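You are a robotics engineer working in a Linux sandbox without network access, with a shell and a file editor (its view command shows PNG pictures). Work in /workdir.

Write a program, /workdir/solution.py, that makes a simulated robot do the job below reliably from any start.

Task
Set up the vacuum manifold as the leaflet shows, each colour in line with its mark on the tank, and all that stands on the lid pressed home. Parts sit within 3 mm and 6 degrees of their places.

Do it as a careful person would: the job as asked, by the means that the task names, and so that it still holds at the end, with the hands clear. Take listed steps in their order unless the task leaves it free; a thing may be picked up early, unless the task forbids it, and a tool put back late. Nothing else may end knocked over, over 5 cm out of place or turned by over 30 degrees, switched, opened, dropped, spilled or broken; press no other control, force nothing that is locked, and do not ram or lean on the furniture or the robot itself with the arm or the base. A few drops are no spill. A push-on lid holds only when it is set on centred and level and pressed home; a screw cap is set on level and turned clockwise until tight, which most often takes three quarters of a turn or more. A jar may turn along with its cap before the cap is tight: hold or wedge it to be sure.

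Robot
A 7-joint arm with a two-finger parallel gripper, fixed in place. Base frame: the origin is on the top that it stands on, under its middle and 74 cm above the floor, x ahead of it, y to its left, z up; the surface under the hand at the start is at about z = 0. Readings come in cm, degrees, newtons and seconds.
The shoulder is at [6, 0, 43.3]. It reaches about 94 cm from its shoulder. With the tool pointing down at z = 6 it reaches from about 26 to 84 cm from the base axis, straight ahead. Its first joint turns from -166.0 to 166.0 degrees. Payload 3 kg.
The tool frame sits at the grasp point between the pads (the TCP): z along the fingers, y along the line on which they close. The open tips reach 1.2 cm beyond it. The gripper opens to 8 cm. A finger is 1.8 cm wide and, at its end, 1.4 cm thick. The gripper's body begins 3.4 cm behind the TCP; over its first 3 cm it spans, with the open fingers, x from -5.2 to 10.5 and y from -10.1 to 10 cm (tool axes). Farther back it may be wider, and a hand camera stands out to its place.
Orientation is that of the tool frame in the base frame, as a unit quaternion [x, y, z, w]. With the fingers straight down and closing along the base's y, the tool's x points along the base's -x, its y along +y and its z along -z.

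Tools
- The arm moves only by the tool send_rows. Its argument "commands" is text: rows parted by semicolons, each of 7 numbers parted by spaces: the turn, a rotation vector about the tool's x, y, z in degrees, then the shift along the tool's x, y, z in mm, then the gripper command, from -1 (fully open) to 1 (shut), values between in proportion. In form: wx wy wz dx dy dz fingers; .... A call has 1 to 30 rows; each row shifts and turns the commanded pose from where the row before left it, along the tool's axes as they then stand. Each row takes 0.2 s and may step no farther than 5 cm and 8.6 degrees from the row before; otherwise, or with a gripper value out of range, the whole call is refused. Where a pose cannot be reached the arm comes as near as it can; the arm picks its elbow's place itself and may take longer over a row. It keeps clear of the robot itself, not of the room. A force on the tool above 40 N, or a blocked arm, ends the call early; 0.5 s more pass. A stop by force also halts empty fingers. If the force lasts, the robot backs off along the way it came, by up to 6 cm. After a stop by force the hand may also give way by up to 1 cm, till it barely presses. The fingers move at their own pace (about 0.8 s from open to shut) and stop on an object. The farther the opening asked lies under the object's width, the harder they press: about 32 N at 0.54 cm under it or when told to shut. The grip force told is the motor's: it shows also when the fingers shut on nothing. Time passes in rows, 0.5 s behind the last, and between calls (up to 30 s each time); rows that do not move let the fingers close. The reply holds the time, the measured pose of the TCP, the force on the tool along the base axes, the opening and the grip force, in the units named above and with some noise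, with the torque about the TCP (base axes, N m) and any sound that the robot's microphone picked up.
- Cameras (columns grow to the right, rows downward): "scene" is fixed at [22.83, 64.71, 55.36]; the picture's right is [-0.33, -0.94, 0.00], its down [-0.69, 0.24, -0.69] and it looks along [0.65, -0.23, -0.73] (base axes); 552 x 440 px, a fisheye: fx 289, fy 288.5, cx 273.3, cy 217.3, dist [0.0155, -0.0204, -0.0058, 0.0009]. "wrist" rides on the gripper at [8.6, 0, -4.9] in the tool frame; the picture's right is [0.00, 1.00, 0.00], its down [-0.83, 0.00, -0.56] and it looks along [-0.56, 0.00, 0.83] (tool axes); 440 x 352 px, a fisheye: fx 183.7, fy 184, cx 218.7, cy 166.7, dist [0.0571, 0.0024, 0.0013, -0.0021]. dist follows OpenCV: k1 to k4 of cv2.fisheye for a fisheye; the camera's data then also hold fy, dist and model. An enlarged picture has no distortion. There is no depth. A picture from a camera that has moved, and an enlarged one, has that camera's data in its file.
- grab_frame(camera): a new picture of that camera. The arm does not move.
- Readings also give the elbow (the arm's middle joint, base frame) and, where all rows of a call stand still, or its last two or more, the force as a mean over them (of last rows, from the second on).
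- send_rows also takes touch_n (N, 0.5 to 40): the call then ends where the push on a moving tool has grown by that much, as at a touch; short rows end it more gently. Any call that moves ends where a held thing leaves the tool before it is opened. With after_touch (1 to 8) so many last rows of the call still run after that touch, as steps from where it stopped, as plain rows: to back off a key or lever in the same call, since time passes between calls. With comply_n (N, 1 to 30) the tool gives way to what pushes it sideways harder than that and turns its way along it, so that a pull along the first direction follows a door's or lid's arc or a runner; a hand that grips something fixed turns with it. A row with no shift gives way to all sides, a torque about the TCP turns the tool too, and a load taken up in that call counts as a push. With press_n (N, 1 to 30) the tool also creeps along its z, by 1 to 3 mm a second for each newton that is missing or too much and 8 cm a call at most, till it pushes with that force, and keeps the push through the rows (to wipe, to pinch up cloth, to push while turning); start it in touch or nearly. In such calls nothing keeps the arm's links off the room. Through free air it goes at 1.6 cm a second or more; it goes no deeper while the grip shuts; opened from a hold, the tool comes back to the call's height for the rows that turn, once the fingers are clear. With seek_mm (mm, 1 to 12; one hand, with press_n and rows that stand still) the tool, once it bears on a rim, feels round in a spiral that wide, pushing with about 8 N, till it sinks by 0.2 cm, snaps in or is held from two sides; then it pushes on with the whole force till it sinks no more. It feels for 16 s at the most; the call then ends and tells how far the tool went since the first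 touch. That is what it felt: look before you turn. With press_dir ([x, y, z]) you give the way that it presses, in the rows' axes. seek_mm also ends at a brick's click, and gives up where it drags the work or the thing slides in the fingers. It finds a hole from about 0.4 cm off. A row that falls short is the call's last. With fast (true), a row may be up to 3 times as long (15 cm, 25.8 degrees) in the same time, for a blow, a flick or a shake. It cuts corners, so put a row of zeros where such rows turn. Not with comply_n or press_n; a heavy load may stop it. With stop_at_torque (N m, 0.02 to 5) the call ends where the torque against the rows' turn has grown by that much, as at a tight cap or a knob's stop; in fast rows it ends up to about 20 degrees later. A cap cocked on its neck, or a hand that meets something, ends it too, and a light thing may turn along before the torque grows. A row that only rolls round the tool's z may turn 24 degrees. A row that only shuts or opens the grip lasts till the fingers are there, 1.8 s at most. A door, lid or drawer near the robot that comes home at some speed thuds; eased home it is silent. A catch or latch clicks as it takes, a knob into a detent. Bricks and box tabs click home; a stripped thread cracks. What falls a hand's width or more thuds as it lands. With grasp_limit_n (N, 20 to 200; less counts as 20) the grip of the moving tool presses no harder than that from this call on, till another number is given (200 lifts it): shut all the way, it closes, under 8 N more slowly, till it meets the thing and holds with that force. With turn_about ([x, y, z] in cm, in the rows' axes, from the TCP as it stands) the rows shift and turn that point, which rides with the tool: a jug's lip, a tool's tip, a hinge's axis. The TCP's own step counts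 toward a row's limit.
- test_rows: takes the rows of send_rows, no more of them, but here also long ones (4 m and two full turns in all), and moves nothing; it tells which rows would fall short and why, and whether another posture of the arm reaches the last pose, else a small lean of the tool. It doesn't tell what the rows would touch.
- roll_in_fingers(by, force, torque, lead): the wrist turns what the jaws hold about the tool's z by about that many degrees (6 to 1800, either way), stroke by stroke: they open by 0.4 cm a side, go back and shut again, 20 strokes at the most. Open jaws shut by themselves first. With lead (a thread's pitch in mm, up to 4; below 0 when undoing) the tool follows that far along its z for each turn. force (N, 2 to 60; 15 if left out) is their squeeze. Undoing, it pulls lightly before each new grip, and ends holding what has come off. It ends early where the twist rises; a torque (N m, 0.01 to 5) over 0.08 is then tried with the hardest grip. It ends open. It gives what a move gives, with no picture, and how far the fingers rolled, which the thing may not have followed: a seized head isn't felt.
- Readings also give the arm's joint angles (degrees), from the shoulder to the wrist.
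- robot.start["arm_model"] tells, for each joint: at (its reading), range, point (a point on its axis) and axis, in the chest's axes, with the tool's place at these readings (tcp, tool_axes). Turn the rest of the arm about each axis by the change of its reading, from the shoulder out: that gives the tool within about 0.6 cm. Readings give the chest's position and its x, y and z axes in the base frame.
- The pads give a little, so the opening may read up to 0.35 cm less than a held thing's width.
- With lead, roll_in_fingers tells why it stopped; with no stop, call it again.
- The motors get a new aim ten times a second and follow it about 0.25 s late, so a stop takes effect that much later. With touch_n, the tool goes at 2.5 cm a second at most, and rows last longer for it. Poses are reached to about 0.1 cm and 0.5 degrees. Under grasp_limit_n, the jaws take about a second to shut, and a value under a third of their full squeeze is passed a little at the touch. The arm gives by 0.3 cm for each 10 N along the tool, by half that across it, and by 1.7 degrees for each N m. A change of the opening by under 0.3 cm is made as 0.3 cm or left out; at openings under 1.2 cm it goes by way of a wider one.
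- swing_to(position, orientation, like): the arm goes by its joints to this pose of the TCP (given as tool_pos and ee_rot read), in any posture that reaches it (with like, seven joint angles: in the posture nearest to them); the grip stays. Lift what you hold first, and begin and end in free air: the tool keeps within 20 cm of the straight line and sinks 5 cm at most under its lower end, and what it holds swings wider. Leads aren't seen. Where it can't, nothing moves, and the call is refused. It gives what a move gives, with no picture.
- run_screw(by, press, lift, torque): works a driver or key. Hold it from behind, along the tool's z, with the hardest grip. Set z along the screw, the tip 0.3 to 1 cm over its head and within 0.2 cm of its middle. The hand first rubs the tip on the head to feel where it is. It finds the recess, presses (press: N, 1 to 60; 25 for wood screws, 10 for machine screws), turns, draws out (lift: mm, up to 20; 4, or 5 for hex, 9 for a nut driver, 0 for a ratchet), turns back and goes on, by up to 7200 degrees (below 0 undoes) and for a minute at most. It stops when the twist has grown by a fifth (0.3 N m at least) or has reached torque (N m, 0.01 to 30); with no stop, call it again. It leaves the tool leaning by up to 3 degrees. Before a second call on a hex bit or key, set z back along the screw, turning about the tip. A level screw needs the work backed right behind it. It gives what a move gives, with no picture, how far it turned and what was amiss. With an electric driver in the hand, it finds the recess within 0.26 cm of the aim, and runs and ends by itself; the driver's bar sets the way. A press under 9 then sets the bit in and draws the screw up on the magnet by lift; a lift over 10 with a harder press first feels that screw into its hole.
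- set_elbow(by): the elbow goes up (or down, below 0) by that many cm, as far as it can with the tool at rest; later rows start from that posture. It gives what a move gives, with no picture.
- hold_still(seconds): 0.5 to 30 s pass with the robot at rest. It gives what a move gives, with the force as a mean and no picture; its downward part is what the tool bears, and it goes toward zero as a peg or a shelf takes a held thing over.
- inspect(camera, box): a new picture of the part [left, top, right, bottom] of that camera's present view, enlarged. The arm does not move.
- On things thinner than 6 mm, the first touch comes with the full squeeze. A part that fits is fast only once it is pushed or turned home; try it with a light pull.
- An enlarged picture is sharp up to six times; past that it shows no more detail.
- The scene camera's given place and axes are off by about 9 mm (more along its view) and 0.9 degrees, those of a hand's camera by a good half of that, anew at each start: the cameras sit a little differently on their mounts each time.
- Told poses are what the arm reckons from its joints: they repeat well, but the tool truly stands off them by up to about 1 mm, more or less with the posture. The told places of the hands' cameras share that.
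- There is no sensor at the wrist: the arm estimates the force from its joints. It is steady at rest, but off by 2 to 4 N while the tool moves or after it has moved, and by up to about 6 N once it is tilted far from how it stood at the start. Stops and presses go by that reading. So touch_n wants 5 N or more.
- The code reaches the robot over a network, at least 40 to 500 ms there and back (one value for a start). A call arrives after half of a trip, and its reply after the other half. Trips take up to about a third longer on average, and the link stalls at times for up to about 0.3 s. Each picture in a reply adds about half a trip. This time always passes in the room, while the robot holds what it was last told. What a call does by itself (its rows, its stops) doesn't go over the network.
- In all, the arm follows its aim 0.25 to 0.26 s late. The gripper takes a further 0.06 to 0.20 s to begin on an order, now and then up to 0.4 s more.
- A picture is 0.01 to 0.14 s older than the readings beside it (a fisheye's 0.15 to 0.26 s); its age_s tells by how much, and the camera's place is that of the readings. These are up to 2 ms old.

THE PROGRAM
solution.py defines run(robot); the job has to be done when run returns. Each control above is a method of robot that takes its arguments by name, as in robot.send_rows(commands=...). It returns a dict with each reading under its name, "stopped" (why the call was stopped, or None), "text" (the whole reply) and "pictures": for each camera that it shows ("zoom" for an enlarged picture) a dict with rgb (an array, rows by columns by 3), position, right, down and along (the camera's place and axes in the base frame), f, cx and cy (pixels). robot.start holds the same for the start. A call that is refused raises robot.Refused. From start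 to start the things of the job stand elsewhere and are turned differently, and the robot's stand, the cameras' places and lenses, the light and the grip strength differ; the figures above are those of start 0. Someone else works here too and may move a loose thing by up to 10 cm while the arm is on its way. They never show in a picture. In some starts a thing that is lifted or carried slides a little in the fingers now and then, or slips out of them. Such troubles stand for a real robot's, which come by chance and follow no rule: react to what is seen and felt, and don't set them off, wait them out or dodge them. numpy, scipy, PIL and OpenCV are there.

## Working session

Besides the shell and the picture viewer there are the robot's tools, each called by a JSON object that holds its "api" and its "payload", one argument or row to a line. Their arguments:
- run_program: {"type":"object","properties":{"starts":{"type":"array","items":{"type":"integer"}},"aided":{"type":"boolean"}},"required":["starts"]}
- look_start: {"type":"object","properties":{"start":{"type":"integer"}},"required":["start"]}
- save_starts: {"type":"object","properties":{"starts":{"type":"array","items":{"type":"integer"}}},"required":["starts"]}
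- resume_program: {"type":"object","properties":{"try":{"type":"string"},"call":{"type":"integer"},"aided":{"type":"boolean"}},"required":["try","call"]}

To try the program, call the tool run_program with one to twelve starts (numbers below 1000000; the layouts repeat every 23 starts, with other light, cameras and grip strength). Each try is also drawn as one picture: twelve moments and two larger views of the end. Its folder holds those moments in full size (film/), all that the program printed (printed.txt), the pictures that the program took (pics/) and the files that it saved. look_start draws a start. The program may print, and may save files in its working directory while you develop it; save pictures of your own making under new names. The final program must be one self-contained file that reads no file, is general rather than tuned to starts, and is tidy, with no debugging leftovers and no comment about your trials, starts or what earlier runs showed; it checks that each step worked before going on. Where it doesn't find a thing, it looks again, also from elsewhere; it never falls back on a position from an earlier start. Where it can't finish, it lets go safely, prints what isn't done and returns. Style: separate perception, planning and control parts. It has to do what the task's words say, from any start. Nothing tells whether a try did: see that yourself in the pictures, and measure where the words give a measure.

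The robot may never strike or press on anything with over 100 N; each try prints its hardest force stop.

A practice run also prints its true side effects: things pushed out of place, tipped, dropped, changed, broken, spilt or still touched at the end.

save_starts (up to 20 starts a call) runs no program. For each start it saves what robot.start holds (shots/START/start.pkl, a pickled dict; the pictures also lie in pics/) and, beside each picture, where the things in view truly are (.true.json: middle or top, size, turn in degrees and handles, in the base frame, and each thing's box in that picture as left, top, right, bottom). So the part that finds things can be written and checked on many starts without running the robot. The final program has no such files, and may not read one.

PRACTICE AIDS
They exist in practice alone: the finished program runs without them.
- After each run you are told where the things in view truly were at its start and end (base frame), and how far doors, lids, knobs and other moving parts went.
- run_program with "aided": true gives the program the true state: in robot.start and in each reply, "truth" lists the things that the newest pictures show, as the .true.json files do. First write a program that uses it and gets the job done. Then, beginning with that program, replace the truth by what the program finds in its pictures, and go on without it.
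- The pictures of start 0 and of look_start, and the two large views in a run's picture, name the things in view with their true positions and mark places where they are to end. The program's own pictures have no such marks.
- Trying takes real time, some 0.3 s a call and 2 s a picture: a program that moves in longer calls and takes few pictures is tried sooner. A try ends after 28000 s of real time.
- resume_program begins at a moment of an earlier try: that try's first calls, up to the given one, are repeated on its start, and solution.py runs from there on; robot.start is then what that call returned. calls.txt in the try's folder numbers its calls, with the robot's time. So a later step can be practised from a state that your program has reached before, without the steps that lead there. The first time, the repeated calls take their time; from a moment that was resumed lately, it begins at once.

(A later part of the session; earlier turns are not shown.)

{"api": "run_program", "payload": {
  "starts": [337,107,360,84,429,544,383],
  "aided": true
}}

```text
start 337: the program ran to its end; ended at 49 s after 26 calls; force stops 0; side effects: none; picture: runs/056_start337/film.png
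truly, at the start (base frame, cm): manifold tank middle [19.0, 52.5, 4.3], turned -96.0 degrees; vial carrier middle [18.4, 81.1, 3.2], turned -65.0 degrees; manifold lid middle [20.3, 21.3, 1.9], turned -68.0 degrees; red vial middle [3.5, 64.0, 3.3], turned -63.0 degrees; yellow vial middle [-1.1, 72.9, 3.3], turned -63.0 degrees; green vial middle [5.8, 59.6, 3.3], turned -63.0 degrees; blue vial middle [1.2, 68.5, 3.3], turned -63.0 degrees; red tap middle [-3.9, 65.8, 2.9], turned -63.0 degrees; red cartridge middle [7.0, 32.1, 4.3], turned -74.0 degrees; yellow tap middle [0.6, 56.9, 2.9], turned -63.0 degrees; yellow cartridge middle [4.3, 41.7, 4.3], turned -74.0 degrees; green tap middle [-6.2, 70.3, 2.9], turned -63.0 degrees; green cartridge middle [5.6, 36.9, 4.3], turned -74.0 degrees; blue tap middle [-1.7, 61.4, 2.9], turned -63.0 degrees; blue cartridge middle [2.9, 46.6, 4.3], turned -74.0 degrees; black stopper middle [-2.4, 45.1, 2.3], turned -74.0 degrees
truly, at the end (base frame, cm): manifold tank middle [19.0, 52.5, 4.3], turned -96.0 degrees; vial carrier middle [18.4, 81.1, 3.2], turned -65.0 degrees; manifold lid middle [20.3, 21.3, 1.9], turned -68.0 degrees; red vial middle [3.5, 64.0, 3.3], turned -63.0 degrees; yellow vial middle [-1.1, 72.9, 3.3], turned -63.0 degrees; green vial middle [5.8, 59.6, 3.3], turned -63.0 degrees; blue vial middle [1.2, 68.5, 3.3], turned -63.0 degrees; red tap middle [-3.9, 65.8, 2.9], turned -63.0 degrees; red cartridge middle [7.0, 32.1, 4.3], turned -74.0 degrees; yellow tap middle [0.6, 56.9, 2.9], turned -63.0 degrees; yellow cartridge middle [4.3, 41.7, 4.3], turned -74.0 degrees; green tap middle [-6.2, 70.3, 2.9], turned -63.0 degrees; green cartridge middle [5.6, 36.9, 4.3], turned -74.0 degrees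; blue tap middle [-1.7, 61.4, 2.9], turned -63.0 degrees; blue cartridge middle [2.9, 46.6, 4.3], turned -74.0 degrees; black stopper middle [-2.4, 45.1, 2.3], turned -74.0 degrees
can 6 False
can 30 True
surveyed [78.6, 15.0, -2.7, 100.8, 0.8, 84.6, -0.7] [19.19 53.75] []
snaps 0 events 0

start 107: the program ran to its end; ended at 47 s after 26 calls; force stops 0; side effects: none; picture: runs/056_start107/film.png
truly, at the start (base frame, cm): manifold tank middle [19.0, 52.5, 4.3], turned -96.0 degrees; vial carrier middle [18.4, 81.1, 3.2], turned -65.0 degrees; manifold lid middle [20.3, 21.3, 1.9], turned -68.0 degrees; red vial middle [3.5, 64.0, 3.3], turned -63.0 degrees; yellow vial middle [-1.1, 72.9, 3.3], turned -63.0 degrees; green vial middle [5.8, 59.6, 3.3], turned -63.0 degrees; blue vial middle [1.2, 68.5, 3.3], turned -63.0 degrees; red tap middle [-3.9, 65.8, 2.9], turned -63.0 degrees; red cartridge middle [7.0, 32.1, 4.3], turned -74.0 degrees; yellow tap middle [0.6, 56.9, 2.9], turned -63.0 degrees; yellow cartridge middle [4.3, 41.7, 4.3], turned -74.0 degrees; green tap middle [-6.2, 70.3, 2.9], turned -63.0 degrees; green cartridge middle [5.6, 36.9, 4.3], turned -74.0 degrees; blue tap middle [-1.7, 61.4, 2.9], turned -63.0 degrees; blue cartridge middle [2.9, 46.6, 4.3], turned -74.0 degrees; vacuum gauge middle [1.3, 32.1, 2.6], turned -74.0 degrees
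truly, at the end (base frame, cm): manifold tank middle [19.0, 52.5, 4.3], turned -96.0 degrees; vial carrier middle [18.4, 81.1, 3.2], turned -65.0 degrees; manifold lid middle [20.3, 21.3, 1.9], turned -68.0 degrees; red vial middle [3.5, 64.0, 3.3], turned -63.0 degrees; yellow vial middle [-1.1, 72.9, 3.3], turned -63.0 degrees; green vial middle [5.8, 59.6, 3.3], turned -63.0 degrees; blue vial middle [1.2, 68.5, 3.3], turned -63.0 degrees; red tap middle [-3.9, 65.8, 2.9], turned -63.0 degrees; red cartridge middle [7.0, 32.1, 4.3], turned -74.0 degrees; yellow tap middle [0.6, 56.9, 2.9], turned -63.0 degrees; yellow cartridge middle [4.3, 41.7, 4.3], turned -74.0 degrees; green tap middle [-6.2, 70.3, 2.9], turned -63.0 degrees; green cartridge middle [5.6, 36.9, 4.3], turned -74.0 degrees; blue tap middle [-1.7, 61.4, 2.9], turned -63.0 degrees; blue cartridge middle [2.9, 46.6, 4.3], turned -74.0 degrees; black stopper middle [-2.4, 45.1, 2.3], turned -74.0 degrees
can 6 False
can 30 True
surveyed [70.4, 14.4, 6.3, 101.7, -1.3, 84.0, 0.8] [19.17 53.43] []
snaps 0 events 0

start 360: the program ran to its end; ended at 56 s after 26 calls; force stops 0; side effects: none; picture: runs/056_start360/film.png
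truly, at the start (base frame, cm): manifold tank middle [19.0, 52.5, 4.3], turned -96.0 degrees; vial carrier middle [18.4, 81.1, 3.2], turned -65.0 degrees; manifold lid middle [20.3, 21.3, 1.9], turned -68.0 degrees; red vial middle [3.5, 64.0, 3.3], turned -63.0 degrees; yellow vial middle [-1.1, 72.9, 3.3], turned -63.0 degrees; green vial middle [5.8, 59.6, 3.3], turned -63.0 degrees; blue vial middle [1.2, 68.5, 3.3], turned -63.0 degrees; red tap middle [-3.9, 65.8, 2.9], turned -63.0 degrees; red cartridge middle [7.0, 32.1, 4.3], turned -74.0 degrees; yellow tap middle [0.6, 56.9, 2.9], turned -63.0 degrees; yellow cartridge middle [4.3, 41.7, 4.3], turned -74.0 degrees; green tap middle [-6.2, 70.3, 2.9], turned -63.0 degrees; green cartridge middle [5.6, 36.9, 4.3], turned -74.0 degrees; blue tap middle [-1.7, 61.4, 2.9], turned -63.0 degrees; blue cartridge middle [2.9, 46.6, 4.3], turned -74.0 degrees; black stopper middle [-2.4, 45.1, 2.3], turned -74.0 degrees
truly, at the end (base frame, cm): manifold tank middle [19.0, 52.5, 4.3], turned -96.0 degrees; vial carrier middle [18.4, 81.1, 3.2], turned -65.0 degrees; manifold lid middle [20.3, 21.3, 1.9], turned -68.0 degrees; red vial middle [3.5, 64.0, 3.3], turned -63.0 degrees; yellow vial middle [-1.1, 72.9, 3.3], turned -63.0 degrees; green vial middle [5.8, 59.6, 3.3], turned -63.0 degrees; blue vial middle [1.2, 68.5, 3.3], turned -63.0 degrees; red tap middle [-3.9, 65.8, 2.9], turned -63.0 degrees; red cartridge middle [7.0, 32.1, 4.3], turned -74.0 degrees; yellow tap middle [0.6, 56.9, 2.9], turned -63.0 degrees; yellow cartridge middle [4.3, 41.7, 4.3], turned -74.0 degrees; green tap middle [-6.2, 70.3, 2.9], turned -63.0 degrees; green cartridge middle [5.6, 36.9, 4.3], turned -74.0 degrees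; blue tap middle [-1.7, 61.4, 2.9], turned -63.0 degrees; blue cartridge middle [2.9, 46.6, 4.3], turned -74.0 degrees; black stopper middle [-2.4, 45.1, 2.3], turned -74.0 degrees
can 6 False
can 30 True
surveyed [70.5, 14.6, 6.4, 101.4, -1.3, 83.9, 1.1] [19.14 53.71] []
snaps 0 events 0

start 84: the program ran to its end; ended at 35 s after 24 calls; force stops 0; side effects: none; picture: runs/056_start84/film.png
truly, at the start (base frame, cm): manifold tank middle [19.0, 52.5, 4.3], turned -96.0 degrees; vial carrier middle [18.4, 81.1, 3.2], turned -65.0 degrees; manifold lid middle [20.3, 21.3, 1.9], turned -68.0 degrees; red vial middle [3.5, 64.0, 3.3], turned -63.0 degrees; yellow vial middle [-1.1, 72.9, 3.3], turned -63.0 degrees; green vial middle [5.8, 59.6, 3.3], turned -63.0 degrees; blue vial middle [1.2, 68.5, 3.3], turned -63.0 degrees; red tap middle [-3.9, 65.8, 2.9], turned -63.0 degrees; red cartridge middle [7.0, 32.1, 4.3], turned -74.0 degrees; yellow tap middle [0.6, 56.9, 2.9], turned -63.0 degrees; yellow cartridge middle [4.3, 41.7, 4.3], turned -74.0 degrees; green tap middle [-6.2, 70.3, 2.9], turned -63.0 degrees; green cartridge middle [5.6, 36.9, 4.3], turned -74.0 degrees; blue tap middle [-1.7, 61.4, 2.9], turned -63.0 degrees; blue cartridge middle [2.9, 46.6, 4.3], turned -74.0 degrees; black stopper middle [-2.4, 45.1, 2.3], turned -74.0 degrees
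truly, at the end (base frame, cm): manifold tank middle [19.0, 52.5, 4.3], turned -96.0 degrees; vial carrier middle [18.4, 81.1, 3.2], turned -65.0 degrees; manifold lid middle [20.3, 21.3, 1.9], turned -68.0 degrees; red vial middle [3.5, 64.0, 3.3], turned -63.0 degrees; yellow vial middle [-1.1, 72.9, 3.3], turned -63.0 degrees; green vial middle [5.8, 59.6, 3.3], turned -63.0 degrees; blue vial middle [1.2, 68.5, 3.3], turned -63.0 degrees; red tap middle [-3.9, 65.8, 2.9], turned -63.0 degrees; red cartridge middle [7.0, 32.1, 4.3], turned -74.0 degrees; yellow tap middle [0.6, 56.9, 2.9], turned -63.0 degrees; yellow cartridge middle [4.3, 41.7, 4.3], turned -74.0 degrees; green tap middle [-6.2, 70.3, 2.9], turned -63.0 degrees; green cartridge middle [5.6, 36.9, 4.3], turned -74.0 degrees; blue tap middle [-1.7, 61.4, 2.9], turned -63.0 degrees; blue cartridge middle [2.9, 46.6, 4.3], turned -74.0 degrees; black stopper middle [-2.4, 45.1, 2.3], turned -74.0 degrees
can 6 True
surveyed [70.4, 14.4, 6.5, 101.6, -1.4, 83.9, 0.8] [19.16 53.58] []
snaps 0 events 0

start 429: the program ran to its end; ended at 42 s after 24 calls; force stops 0; side effects: none; picture: runs/056_start429/film.png
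truly, at the start (base frame, cm): manifold tank middle [19.0, 52.5, 4.3], turned -96.0 degrees; vial carrier middle [18.4, 81.1, 3.2], turned -65.0 degrees; manifold lid middle [20.3, 21.3, 1.9], turned -68.0 degrees; red vial middle [3.5, 64.0, 3.3], turned -63.0 degrees; yellow vial middle [-1.1, 72.9, 3.3], turned -63.0 degrees; green vial middle [5.8, 59.6, 3.3], turned -63.0 degrees; blue vial middle [1.2, 68.5, 3.3], turned -63.0 degrees; red tap middle [-3.9, 65.8, 2.9], turned -63.0 degrees; red cartridge middle [7.0, 32.1, 4.3], turned -74.0 degrees; yellow tap middle [0.6, 56.9, 2.9], turned -63.0 degrees; yellow cartridge middle [4.3, 41.7, 4.3], turned -74.0 degrees; green tap middle [-6.2, 70.3, 2.9], turned -63.0 degrees; green cartridge middle [5.6, 36.9, 4.3], turned -74.0 degrees; blue tap middle [-1.7, 61.4, 2.9], turned -63.0 degrees; blue cartridge middle [2.9, 46.6, 4.3], turned -74.0 degrees; black stopper middle [-2.4, 45.1, 2.3], turned -74.0 degrees
truly, at the end (base frame, cm): manifold tank middle [19.0, 52.5, 4.3], turned -96.0 degrees; vial carrier middle [18.4, 81.1, 3.2], turned -65.0 degrees; manifold lid middle [20.3, 21.3, 1.9], turned -68.0 degrees; red vial middle [3.5, 64.0, 3.3], turned -63.0 degrees; yellow vial middle [-1.1, 72.9, 3.3], turned -63.0 degrees; green vial middle [5.8, 59.6, 3.3], turned -63.0 degrees; blue vial middle [1.2, 68.5, 3.3], turned -63.0 degrees; red tap middle [-3.9, 65.8, 2.9], turned -63.0 degrees; red cartridge middle [7.0, 32.1, 4.3], turned -74.0 degrees; yellow tap middle [0.6, 56.9, 2.9], turned -63.0 degrees; yellow cartridge middle [4.3, 41.7, 4.3], turned -74.0 degrees; green tap middle [-6.2, 70.3, 2.9], turned -63.0 degrees; green cartridge middle [5.6, 36.9, 4.3], turned -74.0 degrees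; blue tap middle [-1.7, 61.4, 2.9], turned -63.0 degrees; blue cartridge middle [2.9, 46.6, 4.3], turned -74.0 degrees; black stopper middle [-2.4, 45.1, 2.3], turned -74.0 degrees
can 6 True
surveyed [70.4, 14.4, 6.4, 101.7, -1.2, 84.0, 1.3] [19.13 53.57] []
snaps 0 events 0

start 544: the program ran to its end; ended at 30 s after 23 calls; force stops 0; side effects: none; picture: runs/056_start544/film.png
truly, at the start (base frame, cm): manifold tank middle [19.0, 52.5, 4.3], turned -96.0 degrees; vial carrier middle [18.4, 81.1, 3.2], turned -65.0 degrees; manifold lid middle [20.3, 21.3, 1.9], turned -68.0 degrees; red vial middle [3.5, 64.0, 3.3], turned -63.0 degrees; yellow vial middle [-1.1, 72.9, 3.3], turned -63.0 degrees; green vial middle [5.8, 59.6, 3.3], turned -63.0 degrees; blue vial middle [1.2, 68.5, 3.3], turned -63.0 degrees; red tap middle [-3.9, 65.8, 2.9], turned -63.0 degrees; red cartridge middle [7.0, 32.1, 4.3], turned -74.0 degrees; yellow tap middle [0.6, 56.9, 2.9], turned -63.0 degrees; yellow cartridge middle [4.3, 41.7, 4.3], turned -74.0 degrees; green tap middle [-6.2, 70.3, 2.9], turned -63.0 degrees; green cartridge middle [5.6, 36.9, 4.3], turned -74.0 degrees; blue tap middle [-1.7, 61.4, 2.9], turned -63.0 degrees; blue cartridge middle [2.9, 46.6, 4.3], turned -74.0 degrees; black stopper middle [-2.4, 45.1, 2.3], turned -74.0 degrees
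truly, at the end (base frame, cm): manifold tank middle [19.0, 52.5, 4.3], turned -96.0 degrees; vial carrier middle [18.4, 81.1, 3.2], turned -65.0 degrees; manifold lid middle [20.3, 21.3, 1.9], turned -68.0 degrees; red vial middle [3.5, 64.0, 3.3], turned -63.0 degrees; yellow vial middle [-1.1, 72.9, 3.3], turned -63.0 degrees; green vial middle [5.8, 59.6, 3.3], turned -63.0 degrees; blue vial middle [1.2, 68.5, 3.3], turned -63.0 degrees; red tap middle [-3.9, 65.8, 2.9], turned -63.0 degrees; red cartridge middle [7.0, 32.1, 4.3], turned -74.0 degrees; yellow tap middle [0.6, 56.9, 2.9], turned -63.0 degrees; yellow cartridge middle [4.3, 41.7, 4.3], turned -74.0 degrees; green tap middle [-6.2, 70.3, 2.9], turned -63.0 degrees; green cartridge middle [5.6, 36.9, 4.3], turned -74.0 degrees; blue tap middle [-1.7, 61.4, 2.9], turned -63.0 degrees; blue cartridge middle [2.9, 46.6, 4.3], turned -74.0 degrees; black stopper middle [-2.4, 45.1, 2.3], turned -74.0 degrees
can 6 True
surveyed [77.7, 14.1, -1.7, 102.1, 0.2, 83.6, -0.2] [19.15 53.51] []
snaps 0 events 0

start 383: the program ran to its end; ended at 40 s after 24 calls; force stops 0; side effects: none; picture: runs/056_start383/film.png
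truly, at the start (base frame, cm): manifold tank middle [19.0, 52.5, 4.3], turned -96.0 degrees; vial carrier middle [18.4, 81.1, 3.2], turned -65.0 degrees; manifold lid middle [20.3, 21.3, 1.9], turned -68.0 degrees; red vial middle [3.5, 64.0, 3.3], turned -63.0 degrees; yellow vial middle [-1.1, 72.9, 3.3], turned -63.0 degrees; green vial middle [5.8, 59.6, 3.3], turned -63.0 degrees; blue vial middle [1.2, 68.5, 3.3], turned -63.0 degrees; red tap middle [-3.9, 65.8, 2.9], turned -63.0 degrees; red cartridge middle [7.0, 32.1, 4.3], turned -74.0 degrees; yellow tap middle [0.6, 56.9, 2.9], turned -63.0 degrees; yellow cartridge middle [4.3, 41.7, 4.3], turned -74.0 degrees; green tap middle [-6.2, 70.3, 2.9], turned -63.0 degrees; green cartridge middle [5.6, 36.9, 4.3], turned -74.0 degrees; blue tap middle [-1.7, 61.4, 2.9], turned -63.0 degrees; blue cartridge middle [2.9, 46.6, 4.3], turned -74.0 degrees; black stopper middle [-2.4, 45.1, 2.3], turned -74.0 degrees
truly, at the end (base frame, cm): manifold tank middle [19.0, 52.5, 4.3], turned -96.0 degrees; vial carrier middle [18.4, 81.1, 3.2], turned -65.0 degrees; manifold lid middle [20.3, 21.3, 1.9], turned -68.0 degrees; red vial middle [3.5, 64.0, 3.3], turned -63.0 degrees; yellow vial middle [-1.1, 72.9, 3.3], turned -63.0 degrees; green vial middle [5.8, 59.6, 3.3], turned -63.0 degrees; blue vial middle [1.2, 68.5, 3.3], turned -63.0 degrees; red tap middle [-3.9, 65.8, 2.9], turned -63.0 degrees; red cartridge middle [7.0, 32.1, 4.3], turned -74.0 degrees; yellow tap middle [0.6, 56.9, 2.9], turned -63.0 degrees; yellow cartridge middle [4.3, 41.7, 4.3], turned -74.0 degrees; green tap middle [-6.2, 70.3, 2.9], turned -63.0 degrees; green cartridge middle [5.6, 36.9, 4.3], turned -74.0 degrees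; blue tap middle [-1.7, 61.4, 2.9], turned -63.0 degrees; blue cartridge middle [2.9, 46.6, 4.3], turned -74.0 degrees; black stopper middle [-2.4, 45.1, 2.3], turned -74.0 degrees
can 6 True
surveyed [73.8, 14.0, 2.5, 102.1, -0.2, 83.7, 0.0] [19.14 53.38] []
snaps 0 events 0
```

```bash
cd /workdir; cat dev/build.sh; dev/build.sh final; wc -l solution.py; awk 'length>100' solution.py | wc -l; cp solution.py dev/final_057.py; python -c "import ast;ast.parse(open('solution.py').read())"; diff dev/final_053.py solution.py
```

```text
#!/bin/bash
cd /workdir; cat src/a_base.py src/b_models.py src/c_percept.py src/d_plan.py src/e_control.py src/f_job.py > solution.py
if [ "$1" != final ]; then cat dev/hooks.py >> solution.py; [ -n "$1" ] && cat "$1" >> solution.py; fi
python3 -m pyflakes solution.py 2>/dev/null; python3 -c "import ast;ast.parse(open('solution.py').read())"; wc -l solution.py
2105 solution.py
2105 solution.py
0
954,962c954,961
< def way_round_mast(hand, elbow):
<     """If the arm lies behind the stand's mast: poses that fold it up and bring it round."""
<     start = to_polar(hand)
<     if start[1] < 100 or elbow[0] > -10:
<         return []
<     stops = [start, (55, 172, 50, 90, 0), (12, 175, 90, 45, 75), (12, 70, 90, 0, 75),
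<              (46, 70, 50, 0, 0)]
<     return [from_polar(*stop) for first, second in itertools.pairwise(stops)
<             for stop in np.linspace(first, second, 16)[1:]]
---
> def ways_forward(hand):
>     """Two ways from the stand's left to its front: straight, and folded up round its mast."""
>     start, front = to_polar(hand), (46, 70, 50, 0, 0)
>     round_mast = [start, (58, *start[1:]), (55, 172, 50, 90, 0), (12, 175, 90, 45, 75),
>                   (12, 70, 90, 0, 75), front]
>     for stops in ([start, front], round_mast):
>         yield [from_polar(*stop) for first, second in itertools.pairwise(stops)
>                for stop in np.linspace(first, second, 7)[1:]]
1344d1342
<         self.elbow = reply["elbow"]
1352a1351,1354
>     def _rows(self, steps):
>         rows = [[*step[3:], *(10 * step[:3]), self.fingers] for step in steps]
>         return ";".join(" ".join(f"{x:.4f}" for x in row) for row in rows)
> 
1357,1359c1359
<             rows = [[*step[3:], *(10 * step[:3]), self.fingers] for step in steps[first:first + 30]]
<             reply = self.robot.send_rows(
<                 commands=";".join(" ".join(f"{x:.4f}" for x in row) for row in rows), **options)
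---
>             reply = self.robot.send_rows(commands=self._rows(steps[first:first + 30]), **options)
1378a1379,1383
>     def can_follow(self, poses):
>         """Whether the arm would get through the poses without meeting itself or its stand."""
>         steps = [step_between(*pair) for pair in itertools.pairwise([self.aim, *poses])]
>         return "fall short" not in self.robot.test_rows(commands=self._rows(steps))["text"]
> 
1470a1476,1482
>     def come_forward(self):
>         """Raises the hand and, if it is near the stand's mast, brings it to the front."""
>         arm = self.arm
>         arm.follow([at_height(arm.aim, 40)])
>         if to_polar(arm.aim)[1] > 90:
>             arm.follow(next(filter(arm.can_follow, ways_forward(arm.aim)), [arm.aim]))
> 
1525,1526c1537
<         self.arm.follow(way_round_mast(self.arm.aim, self.arm.elbow)
<                         or [at_height(self.arm.aim, 40)])
---
>         self.pilot.come_forward()
1657,1659c1668,1671
<                 if len(tried) <= 4 and self.confirm(part, pose):
<                     return
<         raise Stuck(f"the {part.name} has fallen and is nowhere to be seen")
---
>                 with contextlib.suppress(Trouble):
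>                     if len(tried) <= 4 and self.confirm(part, pose):
>                         return
>         raise Stuck(f"the {part.name} has fallen and is not to be found within reach")
```

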